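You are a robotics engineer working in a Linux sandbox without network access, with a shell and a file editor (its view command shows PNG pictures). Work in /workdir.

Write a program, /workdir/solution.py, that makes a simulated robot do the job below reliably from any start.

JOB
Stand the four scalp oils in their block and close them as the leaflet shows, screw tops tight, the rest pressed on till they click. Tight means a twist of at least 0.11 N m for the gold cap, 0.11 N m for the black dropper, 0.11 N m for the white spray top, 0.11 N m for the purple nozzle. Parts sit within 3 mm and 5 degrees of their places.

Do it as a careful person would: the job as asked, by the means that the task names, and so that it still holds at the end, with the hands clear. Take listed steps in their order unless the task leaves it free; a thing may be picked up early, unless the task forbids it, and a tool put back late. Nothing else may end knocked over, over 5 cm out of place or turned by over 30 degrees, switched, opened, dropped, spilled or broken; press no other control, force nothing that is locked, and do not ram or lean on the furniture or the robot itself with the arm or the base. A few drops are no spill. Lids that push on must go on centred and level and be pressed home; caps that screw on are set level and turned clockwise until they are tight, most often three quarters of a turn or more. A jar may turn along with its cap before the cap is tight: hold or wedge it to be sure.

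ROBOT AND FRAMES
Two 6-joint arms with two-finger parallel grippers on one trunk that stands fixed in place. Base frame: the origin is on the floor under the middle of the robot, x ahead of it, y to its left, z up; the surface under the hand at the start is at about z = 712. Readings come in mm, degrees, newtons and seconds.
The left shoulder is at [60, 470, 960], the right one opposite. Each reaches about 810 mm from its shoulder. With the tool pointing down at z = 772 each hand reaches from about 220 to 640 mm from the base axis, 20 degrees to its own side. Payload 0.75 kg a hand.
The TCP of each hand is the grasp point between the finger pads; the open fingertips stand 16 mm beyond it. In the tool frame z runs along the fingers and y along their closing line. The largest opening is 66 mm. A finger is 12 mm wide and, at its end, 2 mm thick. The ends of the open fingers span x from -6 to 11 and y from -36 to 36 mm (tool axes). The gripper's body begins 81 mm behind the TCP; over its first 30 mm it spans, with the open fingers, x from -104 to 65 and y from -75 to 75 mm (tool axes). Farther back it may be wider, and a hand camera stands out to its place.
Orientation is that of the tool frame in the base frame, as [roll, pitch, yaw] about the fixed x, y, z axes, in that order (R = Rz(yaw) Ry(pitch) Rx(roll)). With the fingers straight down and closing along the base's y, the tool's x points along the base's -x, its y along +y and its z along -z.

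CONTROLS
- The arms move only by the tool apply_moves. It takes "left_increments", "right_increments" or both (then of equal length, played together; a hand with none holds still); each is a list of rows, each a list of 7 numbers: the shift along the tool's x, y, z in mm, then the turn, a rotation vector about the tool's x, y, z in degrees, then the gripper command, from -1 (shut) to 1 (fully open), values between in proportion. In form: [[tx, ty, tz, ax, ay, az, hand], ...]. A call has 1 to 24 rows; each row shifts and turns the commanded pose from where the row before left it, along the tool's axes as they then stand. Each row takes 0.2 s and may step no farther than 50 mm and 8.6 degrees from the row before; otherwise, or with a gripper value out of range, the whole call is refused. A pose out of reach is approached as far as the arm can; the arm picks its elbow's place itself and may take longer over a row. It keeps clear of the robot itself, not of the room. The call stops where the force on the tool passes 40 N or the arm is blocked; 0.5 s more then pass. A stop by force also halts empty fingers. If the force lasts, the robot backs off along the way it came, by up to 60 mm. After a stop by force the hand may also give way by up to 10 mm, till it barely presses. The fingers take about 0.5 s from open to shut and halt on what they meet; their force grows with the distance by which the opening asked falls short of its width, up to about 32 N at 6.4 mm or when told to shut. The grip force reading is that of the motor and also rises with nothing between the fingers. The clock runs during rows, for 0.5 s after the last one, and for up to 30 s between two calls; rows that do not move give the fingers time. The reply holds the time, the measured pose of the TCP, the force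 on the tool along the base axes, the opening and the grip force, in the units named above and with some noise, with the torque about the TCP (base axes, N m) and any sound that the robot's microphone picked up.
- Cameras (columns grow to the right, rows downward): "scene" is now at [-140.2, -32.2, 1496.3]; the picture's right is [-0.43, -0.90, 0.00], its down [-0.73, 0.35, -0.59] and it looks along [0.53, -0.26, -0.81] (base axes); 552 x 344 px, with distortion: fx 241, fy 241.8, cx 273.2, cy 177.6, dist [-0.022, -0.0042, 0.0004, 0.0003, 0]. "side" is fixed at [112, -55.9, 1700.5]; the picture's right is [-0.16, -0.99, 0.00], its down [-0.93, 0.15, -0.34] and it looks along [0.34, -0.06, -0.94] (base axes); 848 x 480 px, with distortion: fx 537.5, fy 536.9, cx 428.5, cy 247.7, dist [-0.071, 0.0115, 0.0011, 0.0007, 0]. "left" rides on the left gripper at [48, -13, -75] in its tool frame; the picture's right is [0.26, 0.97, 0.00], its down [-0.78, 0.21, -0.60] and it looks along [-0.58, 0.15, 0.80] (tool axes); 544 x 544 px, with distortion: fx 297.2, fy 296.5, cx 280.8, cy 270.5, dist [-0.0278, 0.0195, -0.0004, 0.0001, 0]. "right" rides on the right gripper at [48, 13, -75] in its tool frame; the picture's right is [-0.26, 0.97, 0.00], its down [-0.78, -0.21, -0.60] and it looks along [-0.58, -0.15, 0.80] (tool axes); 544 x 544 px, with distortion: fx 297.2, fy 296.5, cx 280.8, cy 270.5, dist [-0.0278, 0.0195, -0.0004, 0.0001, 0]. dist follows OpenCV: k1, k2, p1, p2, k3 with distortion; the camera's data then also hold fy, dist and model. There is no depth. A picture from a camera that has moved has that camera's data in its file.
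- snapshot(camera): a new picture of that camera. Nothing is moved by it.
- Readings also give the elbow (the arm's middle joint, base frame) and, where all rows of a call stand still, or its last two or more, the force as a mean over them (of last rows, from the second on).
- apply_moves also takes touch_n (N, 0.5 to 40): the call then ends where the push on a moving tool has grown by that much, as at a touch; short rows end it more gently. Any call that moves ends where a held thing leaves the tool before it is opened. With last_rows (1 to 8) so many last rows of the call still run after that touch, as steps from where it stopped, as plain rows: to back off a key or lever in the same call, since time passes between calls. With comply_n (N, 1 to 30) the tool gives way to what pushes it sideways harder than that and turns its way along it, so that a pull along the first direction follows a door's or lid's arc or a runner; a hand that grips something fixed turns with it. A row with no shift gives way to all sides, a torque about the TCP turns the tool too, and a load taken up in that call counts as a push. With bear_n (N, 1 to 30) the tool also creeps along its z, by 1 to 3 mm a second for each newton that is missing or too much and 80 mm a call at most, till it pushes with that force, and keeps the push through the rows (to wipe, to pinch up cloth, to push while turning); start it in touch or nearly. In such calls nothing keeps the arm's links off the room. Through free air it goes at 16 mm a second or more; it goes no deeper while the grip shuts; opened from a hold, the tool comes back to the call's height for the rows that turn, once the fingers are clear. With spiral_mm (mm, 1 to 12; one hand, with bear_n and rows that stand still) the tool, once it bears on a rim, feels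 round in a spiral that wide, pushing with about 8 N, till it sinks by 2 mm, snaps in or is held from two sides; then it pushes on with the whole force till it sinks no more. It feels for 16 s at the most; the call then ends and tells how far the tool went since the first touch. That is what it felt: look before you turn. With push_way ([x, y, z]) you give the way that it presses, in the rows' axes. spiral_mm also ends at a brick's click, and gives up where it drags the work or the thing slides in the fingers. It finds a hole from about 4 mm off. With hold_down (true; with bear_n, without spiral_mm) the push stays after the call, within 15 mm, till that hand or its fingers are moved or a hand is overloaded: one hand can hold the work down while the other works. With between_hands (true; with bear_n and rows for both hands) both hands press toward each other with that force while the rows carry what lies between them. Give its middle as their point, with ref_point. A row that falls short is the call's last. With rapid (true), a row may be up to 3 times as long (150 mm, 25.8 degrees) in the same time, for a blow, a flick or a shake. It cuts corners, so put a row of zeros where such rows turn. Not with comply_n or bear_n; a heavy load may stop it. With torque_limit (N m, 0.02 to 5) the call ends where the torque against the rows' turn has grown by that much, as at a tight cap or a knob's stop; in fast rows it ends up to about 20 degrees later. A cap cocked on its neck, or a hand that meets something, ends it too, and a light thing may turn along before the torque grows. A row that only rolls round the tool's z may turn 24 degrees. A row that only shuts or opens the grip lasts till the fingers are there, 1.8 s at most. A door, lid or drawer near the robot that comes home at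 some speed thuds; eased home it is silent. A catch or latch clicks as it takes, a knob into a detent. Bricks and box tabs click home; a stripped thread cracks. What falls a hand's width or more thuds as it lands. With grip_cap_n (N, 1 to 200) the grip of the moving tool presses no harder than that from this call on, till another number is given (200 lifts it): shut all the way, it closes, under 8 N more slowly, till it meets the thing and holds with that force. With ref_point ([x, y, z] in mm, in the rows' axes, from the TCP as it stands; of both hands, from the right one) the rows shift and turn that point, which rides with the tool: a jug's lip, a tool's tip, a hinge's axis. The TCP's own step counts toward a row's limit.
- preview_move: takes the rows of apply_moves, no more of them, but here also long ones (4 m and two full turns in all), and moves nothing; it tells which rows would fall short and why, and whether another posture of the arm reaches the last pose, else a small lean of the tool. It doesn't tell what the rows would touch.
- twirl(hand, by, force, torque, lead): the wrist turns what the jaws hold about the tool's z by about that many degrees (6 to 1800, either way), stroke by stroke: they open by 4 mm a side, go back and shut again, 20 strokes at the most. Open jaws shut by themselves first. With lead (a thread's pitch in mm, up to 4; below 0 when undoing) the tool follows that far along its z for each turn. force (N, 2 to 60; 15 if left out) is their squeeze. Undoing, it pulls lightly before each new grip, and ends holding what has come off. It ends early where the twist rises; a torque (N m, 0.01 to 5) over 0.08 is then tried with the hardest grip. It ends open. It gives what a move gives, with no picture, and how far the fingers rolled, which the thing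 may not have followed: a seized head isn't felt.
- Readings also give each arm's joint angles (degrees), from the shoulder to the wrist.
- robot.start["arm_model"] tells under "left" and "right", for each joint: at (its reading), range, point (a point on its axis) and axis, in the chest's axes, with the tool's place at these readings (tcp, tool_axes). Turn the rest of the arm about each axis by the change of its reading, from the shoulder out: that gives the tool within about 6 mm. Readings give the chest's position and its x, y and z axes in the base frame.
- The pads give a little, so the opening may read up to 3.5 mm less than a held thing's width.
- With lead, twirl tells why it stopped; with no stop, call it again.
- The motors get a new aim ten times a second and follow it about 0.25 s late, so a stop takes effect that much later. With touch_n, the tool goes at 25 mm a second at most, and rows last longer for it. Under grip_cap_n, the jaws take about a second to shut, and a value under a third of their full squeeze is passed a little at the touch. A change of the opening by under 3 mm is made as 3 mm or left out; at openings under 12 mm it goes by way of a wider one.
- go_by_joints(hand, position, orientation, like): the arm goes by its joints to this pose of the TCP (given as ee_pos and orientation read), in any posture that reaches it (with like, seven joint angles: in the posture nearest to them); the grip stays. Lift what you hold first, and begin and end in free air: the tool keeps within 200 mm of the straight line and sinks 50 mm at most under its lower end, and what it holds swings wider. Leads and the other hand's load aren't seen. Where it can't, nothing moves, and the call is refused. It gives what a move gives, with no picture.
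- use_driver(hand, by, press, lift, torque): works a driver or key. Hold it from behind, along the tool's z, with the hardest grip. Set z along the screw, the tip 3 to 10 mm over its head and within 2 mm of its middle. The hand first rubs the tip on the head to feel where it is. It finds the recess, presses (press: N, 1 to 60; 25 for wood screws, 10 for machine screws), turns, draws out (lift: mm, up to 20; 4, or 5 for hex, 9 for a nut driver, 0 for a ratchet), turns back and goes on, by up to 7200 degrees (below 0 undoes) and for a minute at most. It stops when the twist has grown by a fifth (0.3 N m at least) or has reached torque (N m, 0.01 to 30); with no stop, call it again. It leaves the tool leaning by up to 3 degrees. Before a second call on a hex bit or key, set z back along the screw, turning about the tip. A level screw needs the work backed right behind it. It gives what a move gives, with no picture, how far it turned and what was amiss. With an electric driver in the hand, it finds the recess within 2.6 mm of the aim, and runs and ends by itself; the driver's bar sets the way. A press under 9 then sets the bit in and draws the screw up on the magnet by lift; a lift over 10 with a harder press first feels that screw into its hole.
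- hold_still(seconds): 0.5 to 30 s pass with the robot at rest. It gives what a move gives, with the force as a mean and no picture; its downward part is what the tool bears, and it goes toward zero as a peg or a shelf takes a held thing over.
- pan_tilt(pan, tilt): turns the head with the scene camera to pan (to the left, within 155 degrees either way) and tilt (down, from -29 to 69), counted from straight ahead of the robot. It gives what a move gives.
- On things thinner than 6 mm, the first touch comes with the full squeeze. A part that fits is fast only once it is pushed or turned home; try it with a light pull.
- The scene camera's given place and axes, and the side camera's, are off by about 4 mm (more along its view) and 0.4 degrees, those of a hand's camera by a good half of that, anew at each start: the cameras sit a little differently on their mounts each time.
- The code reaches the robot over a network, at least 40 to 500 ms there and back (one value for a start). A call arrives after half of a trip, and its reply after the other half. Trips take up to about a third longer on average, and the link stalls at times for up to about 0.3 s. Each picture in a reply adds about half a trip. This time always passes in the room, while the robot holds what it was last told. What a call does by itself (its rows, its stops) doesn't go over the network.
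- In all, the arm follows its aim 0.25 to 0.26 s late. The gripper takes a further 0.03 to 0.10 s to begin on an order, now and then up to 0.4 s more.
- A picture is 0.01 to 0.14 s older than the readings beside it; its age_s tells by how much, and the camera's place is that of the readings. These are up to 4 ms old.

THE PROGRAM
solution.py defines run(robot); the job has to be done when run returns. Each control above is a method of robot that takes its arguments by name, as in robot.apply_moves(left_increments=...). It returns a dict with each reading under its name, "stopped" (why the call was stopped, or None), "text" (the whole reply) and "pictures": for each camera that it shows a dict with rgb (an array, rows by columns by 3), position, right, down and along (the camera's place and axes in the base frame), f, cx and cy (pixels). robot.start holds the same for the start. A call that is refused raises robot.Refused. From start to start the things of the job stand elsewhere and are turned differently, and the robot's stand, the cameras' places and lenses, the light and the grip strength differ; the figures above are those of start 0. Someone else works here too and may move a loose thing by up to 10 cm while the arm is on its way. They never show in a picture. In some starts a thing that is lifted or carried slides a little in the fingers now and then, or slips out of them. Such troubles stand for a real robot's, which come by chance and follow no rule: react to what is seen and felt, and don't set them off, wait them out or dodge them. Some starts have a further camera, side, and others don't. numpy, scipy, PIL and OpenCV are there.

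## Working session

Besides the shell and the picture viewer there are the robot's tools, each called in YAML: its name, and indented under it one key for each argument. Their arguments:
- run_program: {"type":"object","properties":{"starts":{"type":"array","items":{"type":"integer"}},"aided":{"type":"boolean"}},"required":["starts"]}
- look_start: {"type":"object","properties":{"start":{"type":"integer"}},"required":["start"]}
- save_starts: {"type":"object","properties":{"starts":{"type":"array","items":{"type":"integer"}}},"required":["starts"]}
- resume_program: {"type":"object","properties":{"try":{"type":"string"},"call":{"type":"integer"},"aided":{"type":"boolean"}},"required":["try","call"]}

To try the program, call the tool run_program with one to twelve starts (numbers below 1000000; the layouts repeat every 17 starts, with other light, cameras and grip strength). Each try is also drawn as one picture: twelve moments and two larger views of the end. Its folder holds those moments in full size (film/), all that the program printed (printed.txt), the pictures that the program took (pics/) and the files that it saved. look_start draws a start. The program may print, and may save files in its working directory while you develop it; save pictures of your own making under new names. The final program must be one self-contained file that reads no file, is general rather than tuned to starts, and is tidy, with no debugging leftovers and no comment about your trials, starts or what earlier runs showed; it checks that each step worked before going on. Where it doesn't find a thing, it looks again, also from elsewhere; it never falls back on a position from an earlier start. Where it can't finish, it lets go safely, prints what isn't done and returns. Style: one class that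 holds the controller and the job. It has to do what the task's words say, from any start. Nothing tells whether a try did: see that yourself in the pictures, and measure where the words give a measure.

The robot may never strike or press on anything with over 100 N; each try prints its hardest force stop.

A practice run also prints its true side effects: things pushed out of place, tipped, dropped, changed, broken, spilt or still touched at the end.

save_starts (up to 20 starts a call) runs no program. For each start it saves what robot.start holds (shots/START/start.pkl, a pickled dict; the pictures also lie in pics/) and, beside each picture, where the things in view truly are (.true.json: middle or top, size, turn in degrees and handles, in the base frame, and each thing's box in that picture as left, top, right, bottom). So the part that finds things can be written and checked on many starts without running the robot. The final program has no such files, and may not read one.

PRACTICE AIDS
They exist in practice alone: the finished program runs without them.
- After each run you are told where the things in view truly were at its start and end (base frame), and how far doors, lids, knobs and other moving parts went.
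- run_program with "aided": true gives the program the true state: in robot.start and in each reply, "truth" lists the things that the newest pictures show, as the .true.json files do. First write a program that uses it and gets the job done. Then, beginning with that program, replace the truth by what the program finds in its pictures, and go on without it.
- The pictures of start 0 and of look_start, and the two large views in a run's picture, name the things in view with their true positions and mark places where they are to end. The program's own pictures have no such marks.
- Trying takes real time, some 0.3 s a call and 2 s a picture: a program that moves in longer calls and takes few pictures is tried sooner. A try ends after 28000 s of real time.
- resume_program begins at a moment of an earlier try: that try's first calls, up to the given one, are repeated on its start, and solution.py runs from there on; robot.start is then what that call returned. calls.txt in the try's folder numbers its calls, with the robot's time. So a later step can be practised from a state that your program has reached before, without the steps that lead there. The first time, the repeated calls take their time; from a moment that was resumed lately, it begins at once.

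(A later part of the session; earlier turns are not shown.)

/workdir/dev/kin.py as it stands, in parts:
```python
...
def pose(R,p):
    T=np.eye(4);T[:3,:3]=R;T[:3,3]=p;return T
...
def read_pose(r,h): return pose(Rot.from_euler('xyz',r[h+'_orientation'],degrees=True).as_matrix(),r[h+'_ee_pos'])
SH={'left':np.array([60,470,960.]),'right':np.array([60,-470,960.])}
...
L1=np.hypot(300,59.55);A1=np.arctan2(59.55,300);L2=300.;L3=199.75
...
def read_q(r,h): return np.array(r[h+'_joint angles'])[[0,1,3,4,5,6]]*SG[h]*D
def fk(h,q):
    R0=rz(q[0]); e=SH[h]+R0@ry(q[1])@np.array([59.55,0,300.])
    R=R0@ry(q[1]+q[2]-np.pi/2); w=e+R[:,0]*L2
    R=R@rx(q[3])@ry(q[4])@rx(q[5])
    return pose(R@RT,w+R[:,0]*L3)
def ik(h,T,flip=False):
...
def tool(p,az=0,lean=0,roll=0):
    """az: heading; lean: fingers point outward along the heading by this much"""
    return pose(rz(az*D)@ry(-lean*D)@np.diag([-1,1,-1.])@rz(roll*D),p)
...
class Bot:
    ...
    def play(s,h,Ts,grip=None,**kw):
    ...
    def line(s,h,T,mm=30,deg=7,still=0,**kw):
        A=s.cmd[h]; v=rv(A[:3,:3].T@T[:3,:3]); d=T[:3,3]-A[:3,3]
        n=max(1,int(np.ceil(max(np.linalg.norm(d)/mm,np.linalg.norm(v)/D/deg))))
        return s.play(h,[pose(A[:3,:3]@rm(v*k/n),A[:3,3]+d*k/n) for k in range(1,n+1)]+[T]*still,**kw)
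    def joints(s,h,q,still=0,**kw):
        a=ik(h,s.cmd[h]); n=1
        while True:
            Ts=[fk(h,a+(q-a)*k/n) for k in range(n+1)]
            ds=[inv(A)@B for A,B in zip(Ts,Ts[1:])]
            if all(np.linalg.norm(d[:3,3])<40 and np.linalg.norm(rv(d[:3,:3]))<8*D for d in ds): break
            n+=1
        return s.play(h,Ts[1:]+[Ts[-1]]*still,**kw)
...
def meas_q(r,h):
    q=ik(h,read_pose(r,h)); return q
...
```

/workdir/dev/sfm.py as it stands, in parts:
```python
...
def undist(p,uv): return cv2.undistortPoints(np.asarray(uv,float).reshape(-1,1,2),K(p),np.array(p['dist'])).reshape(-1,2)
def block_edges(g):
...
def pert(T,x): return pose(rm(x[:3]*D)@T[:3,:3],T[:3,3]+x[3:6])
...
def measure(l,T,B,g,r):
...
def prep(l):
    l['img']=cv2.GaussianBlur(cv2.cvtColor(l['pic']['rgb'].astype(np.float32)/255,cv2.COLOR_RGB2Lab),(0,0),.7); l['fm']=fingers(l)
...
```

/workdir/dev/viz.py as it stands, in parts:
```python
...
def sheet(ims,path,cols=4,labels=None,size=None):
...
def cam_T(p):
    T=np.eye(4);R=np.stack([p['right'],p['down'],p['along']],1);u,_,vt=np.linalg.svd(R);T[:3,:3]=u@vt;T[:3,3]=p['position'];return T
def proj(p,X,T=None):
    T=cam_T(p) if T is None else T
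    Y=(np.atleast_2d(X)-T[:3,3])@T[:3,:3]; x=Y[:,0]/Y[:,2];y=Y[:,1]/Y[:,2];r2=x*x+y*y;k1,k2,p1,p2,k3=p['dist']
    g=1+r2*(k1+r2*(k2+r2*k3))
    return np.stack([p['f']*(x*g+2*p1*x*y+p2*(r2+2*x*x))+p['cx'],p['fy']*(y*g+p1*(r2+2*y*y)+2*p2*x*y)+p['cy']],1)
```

View /workdir/tmp/a.png

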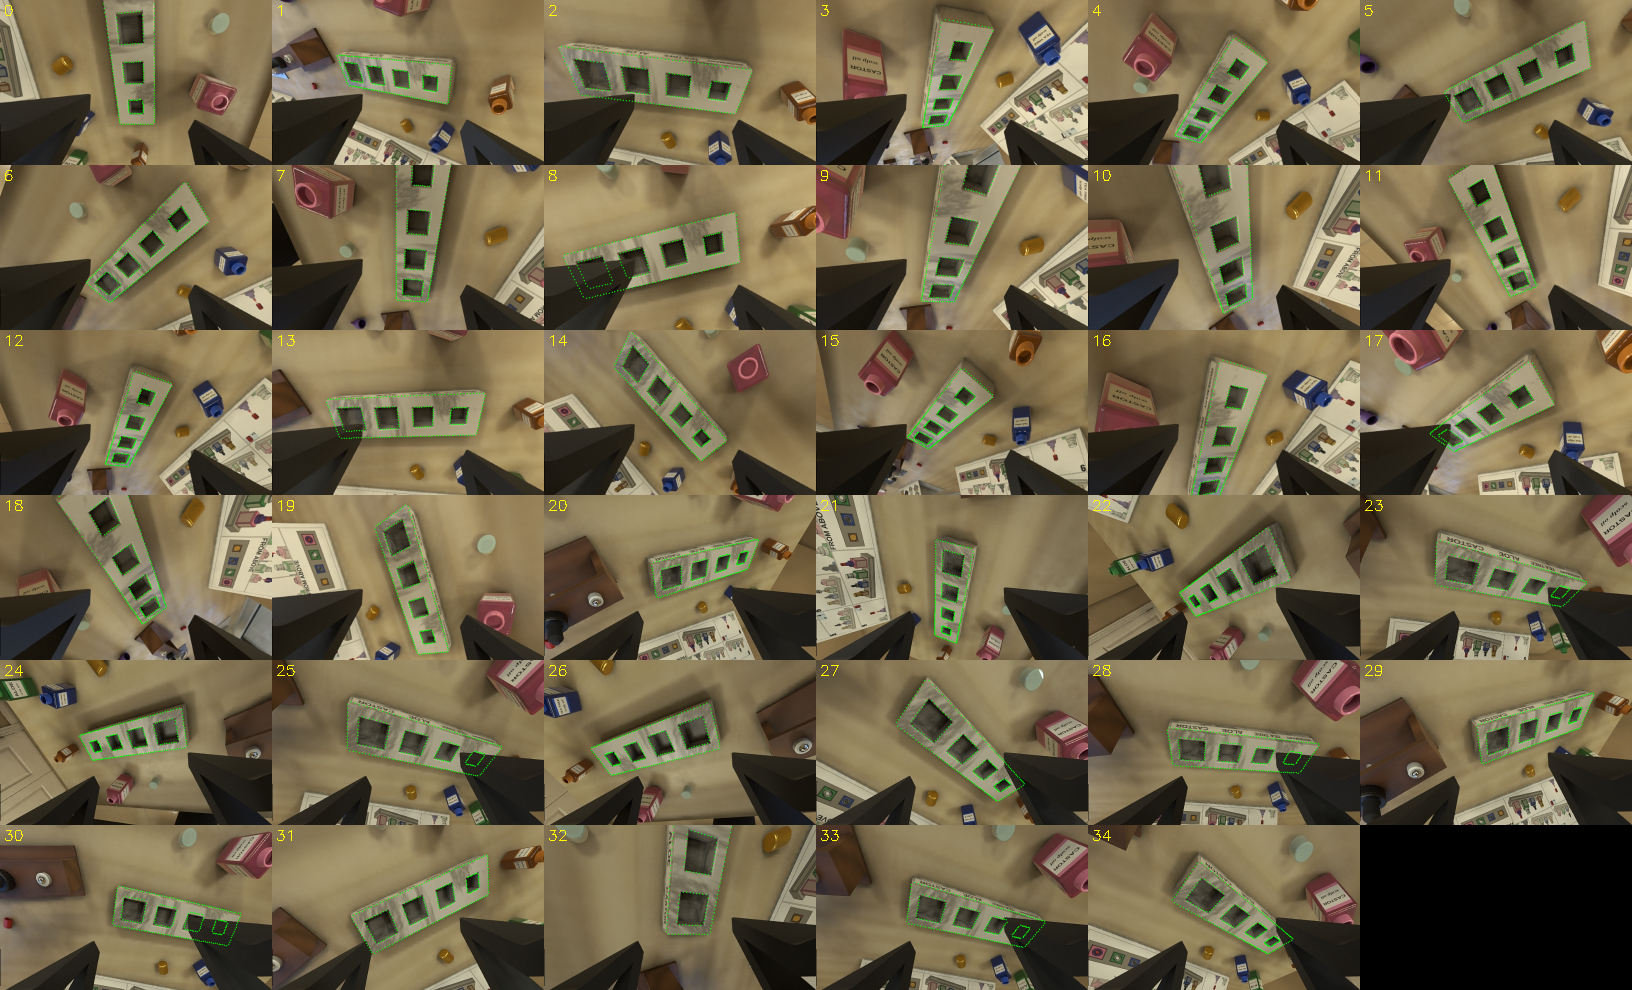

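```bash
cd /workdir; cat > dev/ba.py <<'E'
import sys; sys.path.insert(0,'/workdir/dev')
from sfm import *
def tracks(L,Ts,thr=4):
    sift=cv2.SIFT_create(contrastThreshold=.02); F=[]
    for l in L:
        g=cv2.cvtColor(l['pic']['rgb'],cv2.COLOR_RGB2GRAY); k,d=sift.detectAndCompute(g,(1-l['fm']).astype(np.uint8))
        uv=np.array([x.pt for x in k])-.25; F.append((uv,d,undist(l['pic'],uv)))
    par={}
    def find(a):
        while par.setdefault(a,a)!=a: a=par[a]
        return a
    bf=cv2.BFMatcher()
    for i in range(len(L)):
        for j in range(i):
            m=[a for a,b in bf.knnMatch(F[i][1],F[j][1],k=2) if a.distance<.7*b.distance]
            if len(m)<12: continue
            a=np.array([x.queryIdx for x in m]);b=np.array([x.trainIdx for x in m])
            ra=np.c_[F[i][2][a],np.ones(len(a))]@Ts[i][:3,:3].T; rb=np.c_[F[j][2][b],np.ones(len(a))]@Ts[j][:3,:3].T
            t=Ts[i][:3,3]-Ts[j][:3,3]; n=np.cross(t,ra); e=np.abs((n*rb).sum(1))/np.linalg.norm(n,axis=1)*297
            ok=e<thr*4
            if ok.sum()<10: continue
            E,mask=cv2.findEssentialMat(F[i][2][a[ok]],F[j][2][b[ok]],np.eye(3),cv2.RANSAC,.999,1/297)
            if mask is None or mask.sum()<10: continue
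            for x,y in zip(a[ok][mask.ravel()>0],b[ok][mask.ravel()>0]): par[find((i,x))]=find((j,y))
    G={}
    for k in list(par): G.setdefault(find(k),[]).append(k)
    out=[]
    for g in G.values():
        if len(g)<3 or len({i for i,_ in g})<len(g): continue
        A=0;bb=0;dirs=[]
        for i,x in g:
            d=Ts[i][:3,:3]@np.r_[F[i][2][x],1]; d/=np.linalg.norm(d); M=np.eye(3)-np.outer(d,d); A=A+M; bb=bb+M@Ts[i][:3,3]
        if np.linalg.eigvalsh(A)[0]<.003: continue
        X=np.linalg.solve(A,bb)
        e=[np.linalg.norm(proj(L[i]['pic'],X,Ts[i])[0]-F[i][0][x]) for i,x in g]
        if np.median(e)<thr*3 and all((X-Ts[i][:3,3])@Ts[i][:3,2]>30 for i,_ in g): out.append((X,[(i,F[i][0][x]) for i,x in g]))
    return out
def bundle(L,Ts,tr,B,g,useblock,iters=12):
    Ts=list(Ts); X=np.array([t[0] for t in tr]); n=len(L)
    obs=[(np.array([k for k,t in enumerate(tr) for j,_ in t[1] if j==i],int),np.array([u for t in tr for j,u in t[1] if j==i]).reshape(-1,2)) for i in range(n)]
    for it in range(iters):
        sc=max(.4,6*.6**it); H=np.eye(6*n+8)*1e-5; b=np.zeros(6*n+8); W=np.zeros((len(X),6*n+8,3)); V=np.tile(np.eye(3)*1e-6,(len(X),1,1)); bp=np.zeros((len(X),3)); allr=[];br=[]
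        for i,l in enumerate(L):
            k,u=obs[i]; p=l['pic']; s=slice(6*i,6*i+6)
            if len(k):
                f=proj(p,X[k],Ts[i]); r=f-u; w=1/(1+(r**2).sum(1)/sc**2); allr+=list(np.linalg.norm(r,axis=1))
                J=np.stack([(proj(p,X[k],pert(Ts[i],e*1e-3))-f)*1e3 for e in np.eye(6)],2); Jp=-J[:,:,3:]
                H[s,s]+=np.einsum('n,nai,naj->ij',w,J,J); b[s]+=np.einsum('n,nai,na->i',w,J,r)
                W[k,s]+=np.einsum('n,nai,naj->nij',w,J,Jp); V[k]+=np.einsum('n,nai,naj->nij',w,Jp,Jp); bp[k]+=np.einsum('n,nai,na->ni',w,Jp,r)
            if useblock[i]:
                ok,e,nn=measure(l,Ts[i],B,g,max(2,sc))
                fn=lambda x,gg:((proj(p,(block_edges(gg)[0]+B)[ok],pert(Ts[i],x))-e[ok])*nn[ok]).sum(1)
                r=fn(np.zeros(6),g); w=.5/(1+r**2/sc**2); br+=list(r)
                J=np.stack([(fn(e_*1e-3,g)-r)*1e3 for e_ in np.eye(6)]+[(fn(np.zeros(6),g+e_*1e-3)-r)*1e3 for e_ in np.eye(8)],1)
                id=np.r_[6*i:6*i+6,6*n:6*n+8]; H[np.ix_(id,id)]+=J.T@(J*w[:,None]); b[id]+=J.T@(w*r)
        Vi=np.linalg.inv(V); WV=W@Vi; A=WV.transpose(1,0,2).reshape(6*n+8,-1); Wm=W.transpose(1,0,2).reshape(6*n+8,-1)
        dx=-np.linalg.solve(H-A@Wm.T,b-A@bp.ravel()); X-=np.einsum('nij,nj->ni',Vi,bp+np.einsum('nij,i->nj',W,dx))
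        Ts=[pert(T,dx[6*i:6*i+6]) for i,T in enumerate(Ts)]; g=g+dx[-8:]
        print(it,np.median(allr),np.median(np.abs(br)),g.round(2))
    return Ts,g,[len(o[0]) for o in obs],np.sqrt(np.diag(np.linalg.inv(H-A@Wm.T)))[:-8].reshape(n,6)
if __name__=='__main__':
    L=[l for l in pickle.load(open('runs/005_start5/log.pkl','rb')) if l['tag']=='block']
    Ts=[t for t,_ in pickle.load(open('tmp/blockT5.pkl','rb'))]; del L[30],Ts[30]
    for l in L: prep(l)
    tr=tracks(L,Ts); print(len(tr))
    Ts,g,cnt,sd=bundle(L,Ts,tr,np.array([446,90,746.]),np.array([96,32,-32,-96,28.6,35.4,39.4,43.2]),[1]*len(L))
    for l,T,c,s in zip(L,Ts,cnt,sd):
        T0=cam_T(l['pic']); print(l['cam'][0],c,(rv(T[:3,:3]@T0[:3,:3].T)/D).round(2),(T[:3,3]-T0[:3,3]).round(1),s[:3].max().round(2),(meas_q(l['read'],l['cam'])/D).round(0))
    pickle.dump([(l['cam'],l['read'],cam_T(l['pic']),T,l['cmd']) for l,T in zip(L,Ts)],open('tmp/true5.pkl','wb'))
E
time python3 dev/ba.py
```

```text
1570
0 1.5500805684801364 0.34441138803959903 [ 95.53  33.4  -30.3  -95.77  28.2   35.14  39.11  42.92]
1 0.3340355631614317 0.40603402871639827 [ 95.61  33.55 -30.16 -95.72  28.22  35.15  39.18  43.02]
2 0.2650469250965695 0.37167423978450187 [ 95.65  33.59 -30.12 -95.74  28.26  35.22  39.26  43.17]
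3 0.2564789044153152 0.34635905921460386 [ 95.68  33.62 -30.1  -95.75  28.3   35.27  39.32  43.26]
4 0.2453160597795587 0.311352878808974 [ 95.71  33.66 -30.07 -95.74  28.32  35.31  39.39  43.34]
5 0.22669942586707864 0.25125566124915494 [ 95.74  33.73 -30.01 -95.72  28.32  35.32  39.42  43.38]
6 0.21004129312164635 0.21825584769247916 [ 95.76  33.77 -29.95 -95.71  28.34  35.34  39.44  43.41]
7 0.20183925709220904 0.20599293708799102 [ 95.78  33.8  -29.93 -95.71  28.35  35.37  39.46  43.45]
8 0.19700409734182675 0.20780028402803397 [ 95.78  33.81 -29.93 -95.73  28.37  35.4   39.49  43.48]
9 0.19569387888703516 0.21310674399137275 [ 95.8   33.82 -29.93 -95.75  28.38  35.43  39.52  43.52]
10 0.19459469423832637 0.2191003113985065 [ 95.81  33.82 -29.93 -95.77  28.39  35.46  39.55  43.55]
11 0.1939573019071015 0.22633760422468036 [ 95.82  33.83 -29.93 -95.79  28.39  35.48  39.57  43.58]
l 66 [-2.98  2.92  5.26] [10.5  2.7 -3.5] 0.24 [ -46.   21.   84.    4.   66. -113.]
l 393 [-2.75  3.28  5.98] [ 6.5 -6.6  1. ] 0.14 [-23.   1. 119. -29.  47.  19.]
l 431 [-2.75  2.86  5.8 ] [ 5.3 -3.1 -3.4] 0.13 [-46.  22.  92.   5.  57. -32.]
l 286 [-2.92  3.17  6.42] [ 1.1  0.3 -4. ] 0.13 [-30.   0. 132. -39.  18. 104.]
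l 326 [-3.14  2.86  5.78] [ 0.  -2.7 -5.9] 0.14 [-40.   2. 114.   5.  46.  36.]
l 290 [-2.09  2.75  4.52] [ 3.2 -1.6 -5.7] 0.14 [-47.  40.  49.  -0.  94.  -2.]
l 279 [-2.24  2.62  4.87] [ 1.2 -1.9 -6.5] 0.14 [-43.  28.  67.  -0.  86.  20.]
l 159 [-2.35  2.51  5.  ] [-1.2  1.1 -9.1] 0.16 [-42.  32.  65.  -0.  81.  64.]
l 213 [-1.72  2.07  4.42] [ 2.4  0.3 -6.2] 0.15 [-39.  54.  34.  -2. 107.  -8.]
l 221 [-2.84  3.15  6.18] [-0.2 -0.4 -6.1] 0.14 [-41.  17. 109.  -5.  32.  60.]
l 184 [-3.27  3.24  6.03] [ 0.9  4.  -8. ] 0.14 [-46.  14. 117.  16.  20.  65.]
l 120 [-2.63  2.45  4.73] [-0.1  3.4 -9.9] 0.18 [-39.  29.  63.  -0.  84.  95.]
l 328 [-3.29  2.85  5.77] [ 0.1 -2.5 -5.6] 0.14 [-32.  -4. 120.  -5.  44.  63.]
l 441 [-2.41  2.9   5.24] [ 4.5 -3.1 -4.2] 0.13 [-46.  27.  76.   1.  75. -23.]
l 222 [-2.9   3.52  5.53] [10.2 -3.8  0.3] 0.15 [-37.   6. 104. -13.  55. -53.]
l 263 [-2.77  2.9   6.03] [ 1.1 -5.4 -2.1] 0.14 [-17.   1. 119. -31.  49.  75.]
l 305 [-3.28  2.86  5.86] [-0.1  2.7 -8.3] 0.13 [-52.  11. 118.  37.  35.  16.]
l 296 [-2.82  3.17  6.19] [ 2.2 -4.5 -1.8] 0.14 [-31.   6. 119. -19.  36.  42.]
l 160 [-3.26  3.25  6.03] [ 2.   3.8 -7.5] 0.14 [-37.   7. 118. -15.  25. 113.]
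l 183 [-3.31  4.05  5.41] [13.4  0.4  0.3] 0.14 [ -53.    7.  113.    8.   30. -103.]
r 380 [ 1.23 -0.02  2.55] [ 4.9 -9.7  6.9] 0.13 [ 51.  11. 109.  10.  28.  33.]
r 205 [0.12 2.93 4.06] [ 8.7 -8.1  4.2] 0.15 [ 60.  19.  89. -20.  54. -40.]
r 59 [ 1.52 -0.92  2.4 ] [10.3 -6.6  7.7] 0.22 [  44.   28.   90.   22.   34. -129.]
r 361 [-0.11  2.35  3.53] [  3.5 -11.3   6.7] 0.13 [ 63.  32.  83. -21.  43.  44.]
r 56 [3.56 0.04 4.78] [ 9.4 -2.6  6. ] 0.26 [  40.   37.   55.   15.   72. -136.]
r 426 [1.3  3.06 4.84] [  4.  -10.8   7.8] 0.13 [59. 42. 59. -9. 65. 34.]
r 51 [3.41 1.53 5.27] [ 9.  -1.6  3.9] 0.28 [  45.   46.   46.    6.   79. -125.]
r 157 [2.82 2.74 5.23] [  7.1 -10.4   5.9] 0.14 [52. 47. 48.  0. 76. -2.]
r 399 [0.24 3.54 4.53] [  2.5 -10.4   8. ] 0.13 [ 66.  38.  65. -18.  63.  52.]
r 382 [ 0.98 -0.03  2.3 ] [ 4.9 -9.7  6.7] 0.13 [ 51.  15. 109.   9.  24.  35.]
r 306 [3.31 0.97 4.13] [  4.3 -10.3   9.9] 0.13 [49. 37. 66. 14. 60. 51.]
r 85 [-0.06  2.96  3.51] [ 1.4 -5.3  5.6] 0.2 [ 61.  35.  81. -25.  47. 145.]
r 394 [1.34 3.15 4.67] [  4.1 -10.6   7.8] 0.13 [ 60.  35.  68. -10.  63.  34.]
r 216 [1.52 1.43 3.6 ] [  6.5 -10.1   6.2] 0.14 [54. 27. 87. -1. 44.  1.]
real	0m16.076s
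user	0m23.853s
sys	0m0.889s
```

```bash
cd /workdir; cat > dev/errfit.py <<'E'
import sys; sys.path.insert(0,'/workdir/dev')
from viz import *; from kin import *
from scipy.optimize import least_squares
np.set_printoptions(precision=2,suppress=True,linewidth=200)
def frames(h,q):
    R0=rz(q[0]); e=SH[h]+R0@ry(q[1])@np.array([59.55,0,300.])
    R2=R0@ry(q[1]+q[2]-np.pi/2); w=e+R2[:,0]*L2; R3=R2@rx(q[3]); R4=R3@ry(q[4]); R5=R4@rx(q[5])
    return [SH[h],SH[h],e,e,w,w],[np.array([0,0,1.]),R0[:,1],R0[:,1],R2[:,0],R3[:,1],R4[:,0]],R2,R5
def grav(h,q):
    P,A,R2,R5=frames(h,q)
    ms=[(1,.8,SH[h]+(P[2]-SH[h])*.7),(2,.32,P[2]+R2[:,0]*105),(3,.41,P[2]+R2[:,0]*251),(4,.115,P[4]+R5[:,0]*47),(5,.6,P[4]+R5@[100,0,10])]
    return np.array([sum(m*9.81e-3*np.cross(c-P[j],[0,0,-1])@A[j] for k,m,c in ms if k>=j) for j in range(6)])
def fit(data,h,terms,verbose=True):
    Q=[];M=[]
    for c,r,T0,T,cmd in data:
        if c==h: Q.append((r,T0,T,cmd))
    mount=np.mean([inv(read_pose(r,h))@T0 for r,T0,T,_ in Q],0); u,_,vt=np.linalg.svd(mount[:3,:3]); mount[:3,:3]=u@vt
    qs=[ik(h,T0@inv(mount)) for r,T0,T,_ in Q]; G=[grav(h,q) for q in qs]
    def res(x):
        p=dict(zip(terms,x.reshape(-1,6))); z=np.zeros(6); out=[]
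        for (r,T0,T,_),q,g in zip(Q,qs,G):
            qq=q+D*(p.get('off',z)+p.get('comp',z)*g+p.get('back',z)*np.tanh(g/.05)+p.get('gain',z)*q+p.get('sin',z)*np.sin(q))
            m=p.get('mount',z); b=p.get('base',z)
            E=pose(rm(b[:3]*D),SH[h]+b[3:]-rm(b[:3]*D)@SH[h])@fk(h,qq)@mount@pose(rm(m[:3]*D),m[3:])
            P=np.array([446,90,746,1.]); Pc=inv(T)@P
            out.append(np.r_[rv(E[:3,:3]@T[:3,:3].T)/D*3,(E@Pc-P)[:3]])
        return np.array(out)
    s=least_squares(lambda x:np.r_[res(x).ravel(),x*.05],np.zeros(6*len(terms)))
    r=res(s.x); print(h,terms,'rms deg',r[:,:3].std(0)/3,'mm',r[:,3:].std(0))
    if verbose:
        for t,v in zip(terms,s.x.reshape(-1,6)): print('    ',t,v)
    return r,np.array(qs),np.array(G),mount
if __name__=='__main__':
  data=pickle.load(open('tmp/true5.pkl','rb'))
  for h in SH:
    for terms in (['off'],['off','mount'],['off','comp'],['off','comp','mount'],['off','comp','mount','base'],['off','comp','mount','back'],['off','comp','mount','gain']):
        r,q,G,mount=fit(data,h,terms)
    print(mount.round(4).tolist())
E
python3 dev/errfit.py
```

```text
left ['off'] rms deg [0.21 0.11 0.12] mm [0.76 0.75 0.67]
     off [ 1.1   1.09 -0.58 -3.32 -0.17 -3.47]
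left ['off', 'mount'] rms deg [0.17 0.12 0.13] mm [0.54 0.53 0.56]
     off [ 1.12  0.59 -0.19 -3.28 -0.28 -2.11]
     mount [ 0.22  0.71 -1.22 -0.83 -0.5   2.4 ]
left ['off', 'comp'] rms deg [0.21 0.15 0.09] mm [0.62 0.44 0.55]
     off [ 1.09  1.2  -0.65 -3.31 -0.12 -3.47]
     comp [ 0.   -0.02  0.06 -0.43 -1.11 -0.08]
left ['off', 'comp', 'mount'] rms deg [0.16 0.16 0.1 ] mm [0.43 0.31 0.39]
     off [ 1.11  0.67 -0.43 -3.27 -0.25 -2.13]
     comp [ 0.   -0.    0.08 -0.24 -0.82  0.4 ]
     mount [ 0.2   0.69 -1.21 -0.87 -0.08  1.82]
left ['off', 'comp', 'mount', 'base'] rms deg [0.03 0.02 0.02] mm [0.12 0.12 0.16]
     off [ 0.47  0.42  0.36 -3.08 -0.83 -2.56]
     comp [-0.    0.01 -0.01  0.15  0.16  0.5 ]
     mount [ 0.17  0.65 -0.84 -1.74 -4.17  7.47]
     base [-0.23  0.45  0.47  1.67  2.47  9.02]
left ['off', 'comp', 'mount', 'back'] rms deg [0.16 0.17 0.1 ] mm [0.4  0.33 0.36]
     off [ 1.11  0.34 -0.23 -3.26 -0.24 -2.13]
     comp [ 0.    0.    0.08  0.24 -0.74 -0.64]
     mount [ 0.21  0.69 -1.22 -0.87 -0.11  1.8 ]
     back [ 0.    0.34 -0.23 -0.07 -0.02  0.09]
left ['off', 'comp', 'mount', 'gain'] rms deg [0.15 0.16 0.1 ] mm [0.4  0.4  0.31]
     off [ 0.84  1.31  0.05 -3.29 -0.28 -2.12]
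     comp [ 0.   -0.09  0.09 -0.28 -0.75  4.13]
     mount [ 0.2   0.7  -1.2  -0.86  0.4   0.83]
     gain [-0.37  0.12 -0.3  -0.07 -0.13 -0.08]
[[0.2559, -0.7759, -0.5766, 47.815], [0.9667, 0.2051, 0.153, -12.393], [-0.0005, -0.5966, 0.8026, -75.0417], [0.0, 0.0, 0.0, 1.0]]
right ['off'] rms deg [0.12 0.14 0.11] mm [2.37 1.74 1.1 ]
     off [-1.37 -1.34  1.34  4.49 -0.62 -6.99]
right ['off', 'mount'] rms deg [0.2  0.2  0.13] mm [0.4  0.51 0.83]
     off [-1.42  0.16 -0.24  4.55 -0.19 -5.14]
     mount [ 0.28  1.42 -1.35 -3.72  3.55 -6.98]
right ['off', 'comp'] rms deg [0.17 0.24 0.28] mm [1.25 1.08 0.87]
     off [-1.52 -2.18 -1.03  4.69 -0.7  -7.29]
     comp [  0.     0.14   0.51   3.     3.27 -10.82]
right ['off', 'comp', 'mount'] rms deg [0.17 0.19 0.14] mm [0.42 0.53 0.75]
     off [-1.44 -0.5  -0.17  4.57 -0.28 -5.12]
     comp [-0.    0.06  0.02  0.4   0.64 -0.51]
     mount [ 0.25  1.44 -1.42 -3.62  2.92 -5.96]
right ['off', 'comp', 'mount', 'base'] rms deg [0.06 0.05 0.03] mm [0.16 0.18 0.1 ]
     off [-0.62 -0.68  0.02  4.04 -0.61 -4.66]
     comp [ 0.    0.01  0.04 -0.15 -0.04  2.02]
     mount [ 0.16  1.39 -1.85 -2.72 -0.18 -2.69]
     base [-0.01  1.19 -0.62  1.49 -3.37  6.37]
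right ['off', 'comp', 'mount', 'back'] rms deg [0.17 0.18 0.14] mm [0.44 0.51 0.74]
     off [-1.45 -0.26 -0.22  4.59  1.18 -5.13]
     comp [0.   0.06 0.1  0.76 1.04 0.24]
     mount [ 0.24  1.43 -1.42 -3.63  2.9  -5.96]
     back [ 0.   -0.26 -0.22 -0.05 -1.58 -0.05]
right ['off', 'comp', 'mount', 'gain'] rms deg [0.13 0.18 0.1 ] mm [0.48 0.58 0.59]
     off [-1.19  1.2   3.6   4.69 -0.54 -5.11]
     comp [ 0.   -0.17 -0.56  0.24  2.4   4.62]
     mount [ 0.24  1.52 -1.56 -3.42  3.47 -6.93]
     gain [-0.35  0.09 -1.2  -0.08 -0.37 -0.09]
[[-0.2558, -0.7756, -0.577, 47.6303], [0.9667, -0.2054, -0.1525, 12.7661], [-0.0002, -0.5968, 0.8024, -75.5057], [0.0, 0.0, 0.0, 1.0]]
```

```bash
cd /workdir; cat > dev/errfit2.py <<'E'
import sys; sys.path.insert(0,'/workdir/dev')
from errfit import *
def fkx(h,q,p):
    z=np.zeros(6); b=p.get('base',z); ln=p.get('len',z); e=p.get('elb',z); w=p.get('wr',z)
    T=pose(rm(b[:3]*D),SH[h]+b[3:])@pose(rz(q[0]),[0,0,0])@pose(np.eye(3),[ln[3],ln[4],0])@pose(ry(q[1]),[0,0,0])@pose(np.eye(3),np.array([59.55,0,300.])*(1+ln[0]/305))@pose(rm(e[:3]*D),[0,0,0])
    T=T@pose(ry(q[2]-np.pi/2),[0,0,0])@pose(rx(q[3]),[L2+ln[1],0,0])@pose(rm(w[:3]*D),w[3:])@pose(ry(q[4])@rx(q[5]),[0,0,0])@pose(RT,[L3,0,0])
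    return T
def fit(data,h,terms,P=np.array([446,90,746,1.])):
    Q=[(r,T0,T,cmd) for c,r,T0,T,cmd in data if c==h]
    mount=np.mean([inv(read_pose(r,h))@T0 for r,T0,T,_ in Q],0); u,_,vt=np.linalg.svd(mount[:3,:3]); mount[:3,:3]=u@vt
    qs=[ik(h,T0@inv(mount)) for r,T0,T,_ in Q]; G=[grav(h,q) for q in qs]
    def res(x):
        p=dict(zip(terms,x.reshape(-1,6))); z=np.zeros(6); out=[]
        for (r,T0,T,_),q,g in zip(Q,qs,G):
            qq=q+D*(p.get('off',z)+p.get('comp',z)*g+p.get('back',z)*np.tanh(g/.05)+p.get('gain',z)*q+p.get('sin',z)*np.sin(q))
            m=p.get('mount',z)
            E=fkx(h,qq,p)@pose(rm(m[:3]*D),m[3:])@mount; Pc=inv(T)@P
            out.append(np.r_[rv(E[:3,:3]@T[:3,:3].T)/D*3,(E@Pc-P)[:3]])
        return np.array(out)
    s=least_squares(lambda x:np.r_[res(x).ravel(),x*.03],np.zeros(6*len(terms)))
    r=res(s.x); print(h,terms,'rms deg',r[:,:3].std(0)/3,'mm',r[:,3:].std(0))
    sd=np.sqrt(np.diag(np.linalg.inv(s.jac.T@s.jac)))*.15
    for t,v,d in zip(terms,s.x.reshape(-1,6),sd.reshape(-1,6)): print('    ',t,v,d)
if __name__=='__main__':
  data=pickle.load(open('tmp/true5.pkl','rb'))
  for h in SH:
    for terms in (['off','base'],['off','mount','base'],['off','mount','base','len'],['off','mount','base','gain']):
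        fit(data,h,terms)
E
python3 dev/errfit2.py
```

```text
left ['off', 'base'] rms deg [0.18 0.11 0.13] mm [0.72 0.7  0.51]
     off [ 0.66  0.96 -0.82 -3.1  -0.1  -3.26] [3.54 0.06 0.03 0.01 0.02 0.03]
     base [-0.17  0.55  0.69 -1.49 -0.39 -0.01] [0.04 0.04 3.54 0.22 0.2  0.16]
left ['off', 'mount', 'base'] rms deg [0.03 0.03 0.02] mm [0.13 0.11 0.17]
     off [ 0.47  0.51  0.25 -3.08 -0.79 -1.81] [3.54 0.07 0.04 0.01 0.03 3.54]
     mount [ 0.03  0.16 -1.81 -1.04 -0.52  8.12] [0.01 0.01 3.54 0.07 0.09 0.22]
     base [-0.22  0.46  0.47  1.54  2.48  8.6 ] [0.04 0.05 3.54 0.26 0.24 0.31]
left ['off', 'mount', 'base', 'len'] rms deg [0.02 0.03 0.02] mm [0.12 0.12 0.16]
     off [ 0.46  0.39  0.22 -3.09 -0.78 -1.82] [3.54 0.08 0.06 0.02 0.03 3.54]
     mount [ 0.03  0.16 -1.82 -1.   -0.52  7.78] [0.01 0.01 3.54 0.08 0.09 0.44]
     base [-0.12  0.55  0.45  2.42  1.83  8.13] [0.06 0.06 3.54 0.46 0.5  0.41]
     len [ 0.07 -0.22  0.   -0.96  0.14  0.  ] [0.29 0.29 5.   0.58 0.31 5.  ]
left ['off', 'mount', 'base', 'gain'] rms deg [0.02 0.02 0.02] mm [0.12 0.11 0.16]
     off [ 0.42  0.47  0.24 -3.08 -0.78 -1.81] [3.54 0.12 0.12 0.01 0.03 3.54]
     mount [ 0.02  0.17 -1.81 -1.03 -0.52  8.16] [0.02 0.01 3.54 0.08 0.09 0.41]
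     base [-0.13  0.56  0.42  1.3   2.78  8.99] [0.08 0.09 3.54 0.35 0.31 0.42]
     gain [-0.13 -0.05 -0.03  0.04 -0.04  0.01] [0.07 0.05 0.04 0.06 0.03 0.01]
right ['off', 'base'] rms deg [0.2  0.12 0.05] mm [1.66 1.23 0.46]
     off [-0.34 -2.19  0.38  4.07 -0.68 -6.33] [3.54 0.11 0.04 0.02 0.03 0.05]
     base [-1.33  1.86 -0.27  5.74 -7.51  7.83] [0.09 0.06 3.54 0.39 0.3  0.26]
right ['off', 'mount', 'base'] rms deg [0.06 0.06 0.03] mm [0.16 0.2  0.11]
     off [-0.6  -0.33  0.09  4.04 -0.65 -3.47] [3.54 0.13 0.06 0.02 0.04 3.53]
     mount [-0.06  0.15 -3.47  2.06 -0.21 -1.36] [0.02 0.02 3.53 0.07 0.15 0.38]
     base [ 0.11  1.06 -0.61  1.46 -4.04  7.39] [0.09 0.07 3.54 0.46 0.34 0.48]
right ['off', 'mount', 'base', 'len'] rms deg [0.06 0.06 0.03] mm [0.13 0.12 0.12]
     off [-0.6  -0.35 -0.02  4.08 -0.61 -3.48] [3.54 0.14 0.09 0.02 0.04 3.53]
     mount [-0.05  0.15 -3.48  2.19 -0.08 -3.92] [0.02 0.02 3.53 0.08 0.16 0.69]
     base [ 0.02  1.1  -0.61  4.39 -1.01  5.38] [0.1  0.07 3.54 0.85 0.88 0.7 ]
     len [-0.97 -1.42  0.   -1.58  0.45  0.  ] [0.34 0.44 5.   1.02 0.39 5.  ]
right ['off', 'mount', 'base', 'gain'] rms deg [0.06 0.05 0.03] mm [0.15 0.14 0.1 ]
     off [-0.6  -0.33  0.62  4.06 -0.58 -3.49] [3.54 0.27 0.19 0.02 0.08 3.53]
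     mount [-0.05  0.16 -3.49  2.16 -0.19 -1.98] [0.02 0.02 3.53 0.08 0.16 0.71]
     base [ 0.2   0.99 -0.6   1.87 -3.06  6.5 ] [0.19 0.15 3.54 0.52 0.54 0.84]
     gain [-0.04 -0.12 -0.21 -0.04 -0.15  0.03] [0.1  0.07 0.07 0.11 0.06 0.01]
```

```bash
cd /workdir; python3 - <<'E'
import sys; sys.path.insert(0,'dev')
from sfm import *
ims=[];lab=[]
for h in ['left','right']:
  for s in [0,1,2,4,5,6,7,8]:
    p=pickle.load(open(f'shots/{s}/start.pkl','rb')); r=p; p=p['pictures'][h]
    M=inv(read_pose(r,h))@cam_T(p)
    im=p['rgb'].copy()
    X=np.array([[x,y,16.] for x in(-6,6) for y in (-33,33)])
    for u in proj(p,X,M): cv2.circle(im,(int(u[0]+.5),int(u[1]+.5)),1,(0,255,0),-1)
    ims.append(im[150:300,120:440]); lab.append(f'{h}{s} {p["f"]} {p["cx"]} {p["cy"]}')
    print(h,s,M[:3,3].round(1),M[:3,2].round(3),p['f'],p['dist'])
sheet(ims,'tmp/a.png',4,lab,size=400)
E
```

```text
left 0 [ 46.8 -12.8 -75.3] [-0.577  0.154  0.802] 297.2 [-0.0278  0.0195 -0.0004  0.0001  0.    ]
left 1 [ 47.5 -13.1 -75.4] [-0.576  0.154  0.803] 297.2 [-0.0278  0.0195 -0.0004  0.0001  0.    ]
left 2 [ 48.  -12.1 -74.9] [-0.577  0.153  0.803] 297.2 [-0.0278  0.0195 -0.0004  0.0001  0.    ]
left 4 [ 48.3 -12.6 -75.2] [-0.575  0.152  0.804] 297.2 [-0.0278  0.0195 -0.0004  0.0001  0.    ]
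left 5 [ 47.4 -12.2 -74.7] [-0.577  0.153  0.802] 297.2 [-0.0278  0.0195 -0.0004  0.0001  0.    ]
left 6 [ 47.3 -12.  -74.9] [-0.577  0.151  0.803] 297.2 [-0.0278  0.0195 -0.0004  0.0001  0.    ]
left 7 [ 47.5 -12.9 -75. ] [-0.577  0.154  0.802] 297.2 [-0.0278  0.0195 -0.0004  0.0001  0.    ]
left 8 [ 48.  -13.1 -74.9] [-0.579  0.152  0.801] 297.2 [-0.0278  0.0195 -0.0004  0.0001  0.    ]
right 0 [ 48.   12.8 -75.7] [-0.577 -0.151  0.802] 297.2 [-0.0278  0.0195 -0.0004  0.0001  0.    ]
right 1 [ 47.4  12.6 -75.8] [-0.576 -0.151  0.803] 297.2 [-0.0278  0.0195 -0.0004  0.0001  0.    ]
right 2 [ 47.5  12.  -75.7] [-0.576 -0.151  0.803] 297.2 [-0.0278  0.0195 -0.0004  0.0001  0.    ]
right 4 [ 47.7  12.2 -75.4] [-0.575 -0.152  0.804] 297.2 [-0.0278  0.0195 -0.0004  0.0001  0.    ]
right 5 [ 48.2  12.8 -75.5] [-0.577 -0.152  0.802] 297.2 [-0.0278  0.0195 -0.0004  0.0001  0.    ]
right 6 [ 48.1  12.6 -75.9] [-0.576 -0.152  0.803] 297.2 [-0.0278  0.0195 -0.0004  0.0001  0.    ]
right 7 [ 47.1  12.4 -75.8] [-0.577 -0.151  0.803] 297.2 [-0.0278  0.0195 -0.0004  0.0001  0.    ]
right 8 [ 47.   12.4 -75.5] [-0.578 -0.154  0.801] 297.2 [-0.0278  0.0195 -0.0004  0.0001  0.    ]
```

View /workdir/tmp/a.png

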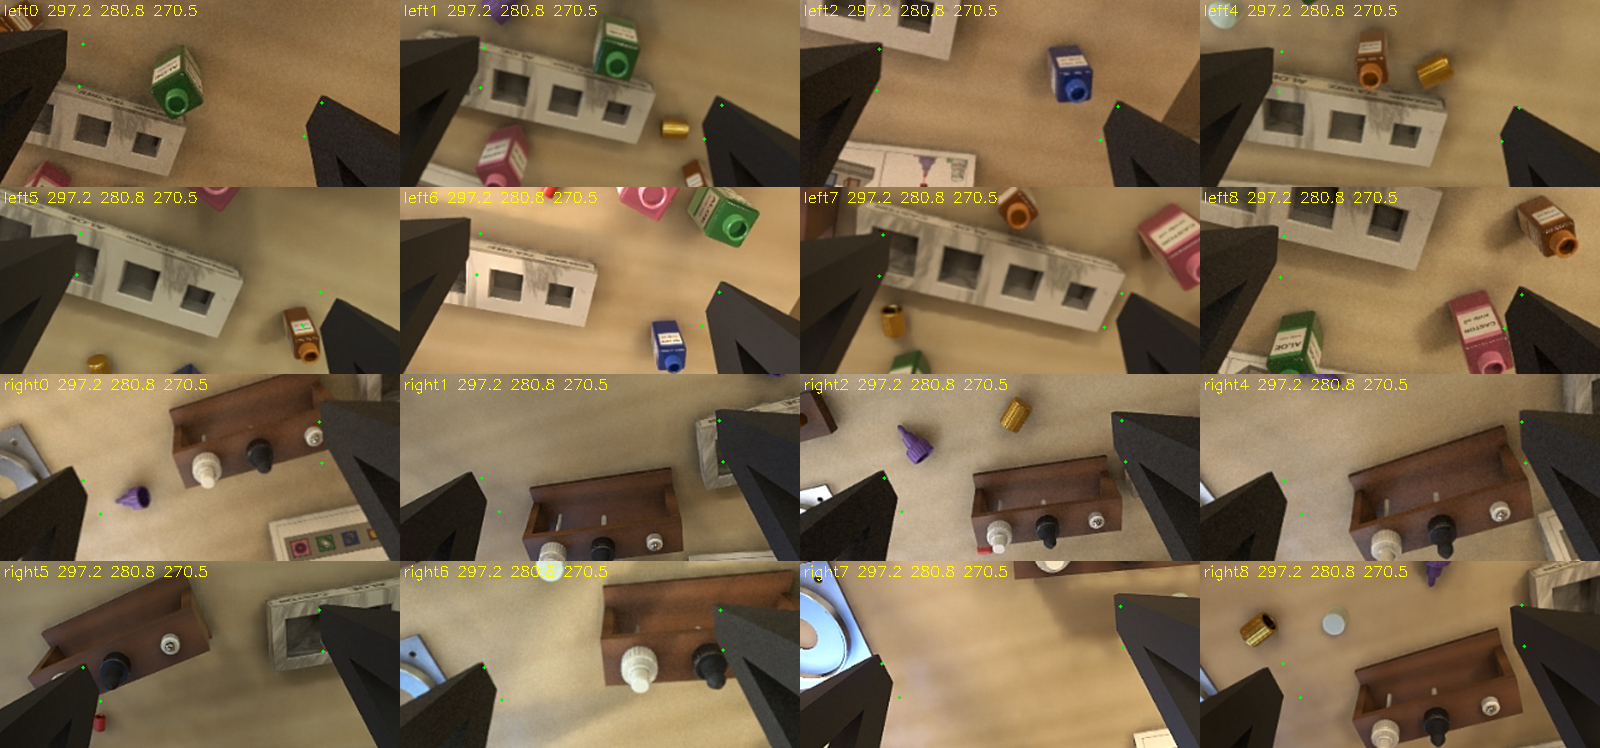

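```bash
cd /workdir
cat > solution.py <<'E'
import sys,pickle; sys.path.insert(0,'/workdir/dev')
from kin import *
def run(robot):
    b=Bot(robot); out=[]
    for h in SH:
        s=1 if h=='left' else -1
        b.joints(h,ik(h,tool([300,400*s,1000],az=0)))
    for h in SH:
        s=1 if h=='left' else -1
        for T in [tool([480,s*100,930],az=-30*s,lean=15),tool([330,s*250,900],az=-30*s,lean=0)]:
            b.last=robot.go_by_joints(hand=h,position=T[:3,3].tolist(),orientation=Rot.from_matrix(T[:3,:3]).as_euler('xyz',degrees=True).tolist()); b.cmd[h]=T
            q0=ik(h,T); sg=np.array([.5,1,-1,1,1,1.])
            for a in np.r_[0:3:.25,3:-3:-.25,-3:1:.25,1,1,1]:
                q=q0+a*sg*D; r=b.play(h,[fk(h,q)])
                out.append((h,q,meas_q(r,h),r[h+'_ft_force'],r[h+'_torque'],r[h+'_elbow'],read_q(r,h)))
        b.joints(h,ik(h,tool([300,400*s,1000],az=0)))
    pickle.dump(out,open('out.pkl','wb'))
E
```

```text
(no output)
```

run_program:
  starts: [5,8]
  aided: true

```text
start 5: the program ran to its end; ended at 247 s after 228 calls; force stops 0; side effects: none; picture: runs/006_start5/film.png
truly, at the start (base frame, mm): brown square bottle middle [444.0, 304.0, 752.0], turned 31.0 degrees; blue square bottle middle [570.0, 216.0, 752.0], turned 146.0 degrees; green square bottle middle [618.0, 338.0, 760.0], turned -14.0 degrees; pink square bottle middle [317.0, 157.0, 762.0], turned -107.0 degrees; roller ball plug middle [409.0, -142.0, 795.0], turned 13.0 degrees; gold cap middle [590.0, 107.0, 724.0], turned -65.0 degrees; black dropper middle [422.0, -196.0, 787.0], turned 13.0 degrees; white spray top middle [435.0, -249.0, 776.0], turned 13.0 degrees; clear spray cover middle [313.0, 62.0, 724.0], turned 140.0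 degrees; purple nozzle middle [290.0, -161.0, 723.0], turned -65.0 degrees; red tip cap middle [530.0, -261.0, 719.0], turned 71.0 degrees; dropper stand middle [422.0, -196.0, 752.0], turned -77.0 degrees; marble bottle block middle [446.0, 90.0, 729.0], turned -90.0 degrees; brass leg middle [296.0, -400.0, 765.0], turned 0.0 degrees; brass leg middle [296.0, -450.0, 765.0], turned 0.0 degrees
truly, at the end (base frame, mm): brown square bottle middle [444.0, 304.0, 752.0], turned 31.0 degrees; blue square bottle middle [570.0, 216.0, 752.0], turned 146.0 degrees; green square bottle middle [618.0, 338.0, 760.0], turned -14.0 degrees; pink square bottle middle [317.0, 157.0, 762.0], turned -107.0 degrees; roller ball plug middle [409.0, -142.0, 795.0], turned 13.0 degrees; gold cap middle [590.0, 107.0, 724.0], turned -65.0 degrees; black dropper middle [422.0, -196.0, 787.0], turned 13.0 degrees; white spray top middle [435.0, -249.0, 776.0], turned 13.0 degrees; clear spray cover middle [313.0, 62.0, 724.0], turned 140.0 degrees; purple nozzle middle [290.0, -161.0, 723.0], turned -65.0 degrees; red tip cap middle [530.0, -261.0, 719.0], turned 71.0 degrees; brass leg middle [296.0, -400.0, 765.0], turned 0.0 degrees; brass leg middle [296.0, -450.0, 765.0], turned 0.0 degrees; brass leg middle [296.0, -500.0, 765.0], turned 0.0 degrees; brass leg middle [296.0, -550.0, 765.0], turned 0.0 degrees; leg block middle [296.0, -475.0, 722.0], turned -90.0 degrees

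start 8: the program ran to its end; ended at 189 s after 228 calls; force stops 0; side effects: none; picture: runs/006_start8/film.png
truly, at the start (base frame, mm): brown square bottle middle [412.0, 317.0, 752.0], turned -52.0 degrees; blue square bottle middle [355.0, 238.0, 752.0], turned -47.0 degrees; green square bottle middle [593.0, 131.0, 760.0], turned 26.0 degrees; pink square bottle middle [527.0, 303.0, 762.0], turned 35.0 degrees; roller ball plug middle [504.0, -107.0, 795.0], turned 2.0 degrees; gold cap middle [388.0, -327.0, 724.0], turned 17.0 degrees; black dropper middle [506.0, -162.0, 787.0], turned 2.0 degrees; white spray top middle [508.0, -217.0, 776.0], turned 2.0 degrees; clear spray cover middle [402.0, -243.0, 724.0], turned -43.0 degrees; purple nozzle middle [378.0, -129.0, 723.0], turned 67.0 degrees; red tip cap middle [340.0, -31.0, 719.0], turned 80.0 degrees; marble bottle block middle [446.0, 90.0, 729.0], turned -90.0 degrees; dropper stand middle [506.0, -162.0, 752.0], turned -88.0 degrees; brass leg middle [296.0, -400.0, 765.0], turned 0.0 degrees; leaflet middle [744.0, 107.0, 845.0], turned -91.0 degrees; brass leg middle [296.0, -450.0, 765.0], turned 0.0 degrees
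truly, at the end (base frame, mm): brown square bottle middle [412.0, 317.0, 752.0], turned -52.0 degrees; blue square bottle middle [355.0, 238.0, 752.0], turned -47.0 degrees; green square bottle middle [593.0, 131.0, 760.0], turned 26.0 degrees; pink square bottle middle [527.0, 303.0, 762.0], turned 35.0 degrees; roller ball plug middle [504.0, -107.0, 795.0], turned 2.0 degrees; gold cap middle [388.0, -327.0, 724.0], turned 17.0 degrees; black dropper middle [506.0, -162.0, 787.0], turned 2.0 degrees; white spray top middle [508.0, -217.0, 776.0], turned 2.0 degrees; clear spray cover middle [402.0, -243.0, 724.0], turned -43.0 degrees; purple nozzle middle [378.0, -129.0, 723.0], turned 67.0 degrees; red tip cap middle [340.0, -31.0, 719.0], turned 80.0 degrees; brass leg middle [296.0, -400.0, 765.0], turned 0.0 degrees; brass leg middle [296.0, -450.0, 765.0], turned 0.0 degrees; brass leg middle [296.0, -500.0, 765.0], turned 0.0 degrees; brass leg middle [296.0, -550.0, 765.0], turned 0.0 degrees; leg block middle [296.0, -475.0, 722.0], turned -90.0 degrees
```

```bash
cd /workdir; cat >> dev/viz.py <<'E'
COL=[(200,0,0),(0,140,0),(0,0,220),(200,120,0),(150,0,150),(0,150,150),(90,90,90),(0,0,0)]
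def plot(series,title='',w=400,h=260,ylim=None,dots=False):
    im=np.full((h,w,3),255,np.uint8); series=[(np.arange(len(s)),np.asarray(s)) if not isinstance(s,tuple) else (np.asarray(s[0]),np.asarray(s[1])) for s in series]
    X=np.concatenate([s[0] for s in series]);Y=np.concatenate([s[1] for s in series]); x0,x1=X.min(),X.max()+1e-9; y0,y1=ylim or (np.nanmin(Y),np.nanmax(Y)+1e-9)
    f=lambda x,y:np.stack([45+(x-x0)/(x1-x0)*(w-55),h-18-(y-y0)/(y1-y0)*(h-38)],-1).round().astype(np.int32)
    for y in np.linspace(y0,y1,5):
        p=f(np.array([x0,x1]),np.array([y,y])); cv2.line(im,tuple(map(int,p[0])),tuple(map(int,p[1])),(225,225,225)); cv2.putText(im,'%.3g'%y,(0,int(p[0][1])+4),0,.38,(0,0,0))
    cv2.putText(im,'%.3g'%x0,(40,h-3),0,.38,(0,0,0));cv2.putText(im,'%.3g'%x1,(w-40,h-3),0,.38,(0,0,0));cv2.putText(im,title,(60,13),0,.45,(0,0,0))
    for k,(x,y) in enumerate(series):
        if dots:
            for p in f(x,y): cv2.circle(im,tuple(map(int,p)),2,COL[k%8],-1)
        else: cv2.polylines(im,[f(x,y)],False,COL[k%8],1,cv2.LINE_AA)
    return im
E
python3 - <<'E'
import sys; sys.path.insert(0,'dev')
from errfit import *
ims=[]
O=[pickle.load(open(f'runs/006_start{s}/out.pkl','rb')) for s in (5,8)]
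n=len(O[0])//4
def jac(h,q):
    P,A,_,_=frames(h,q); p=fk(h,q)[:3,3]
    return np.array([np.r_[np.cross(A[j],(p-P[j])/1000),A[j]] for j in range(6)])
for what in range(2):
  for j in range(6):
    ser=[]
    for o in O:
        for k in range(4):
            d=o[k*n:(k+1)*n]
            if what==0: ser.append([(x[2][j]-x[1][j])/D for x in d])
            else: ser.append([(jac(x[0],x[2])@np.r_[x[3],x[4]])[j] for x in d])
    ims.append(plot(ser,f'joint {j} '+['meas-cmd deg','torque'][what],w=530,h=290))
sheet(ims,'tmp/a.png',3,['']*12)
E
```

```text
(no output)
```

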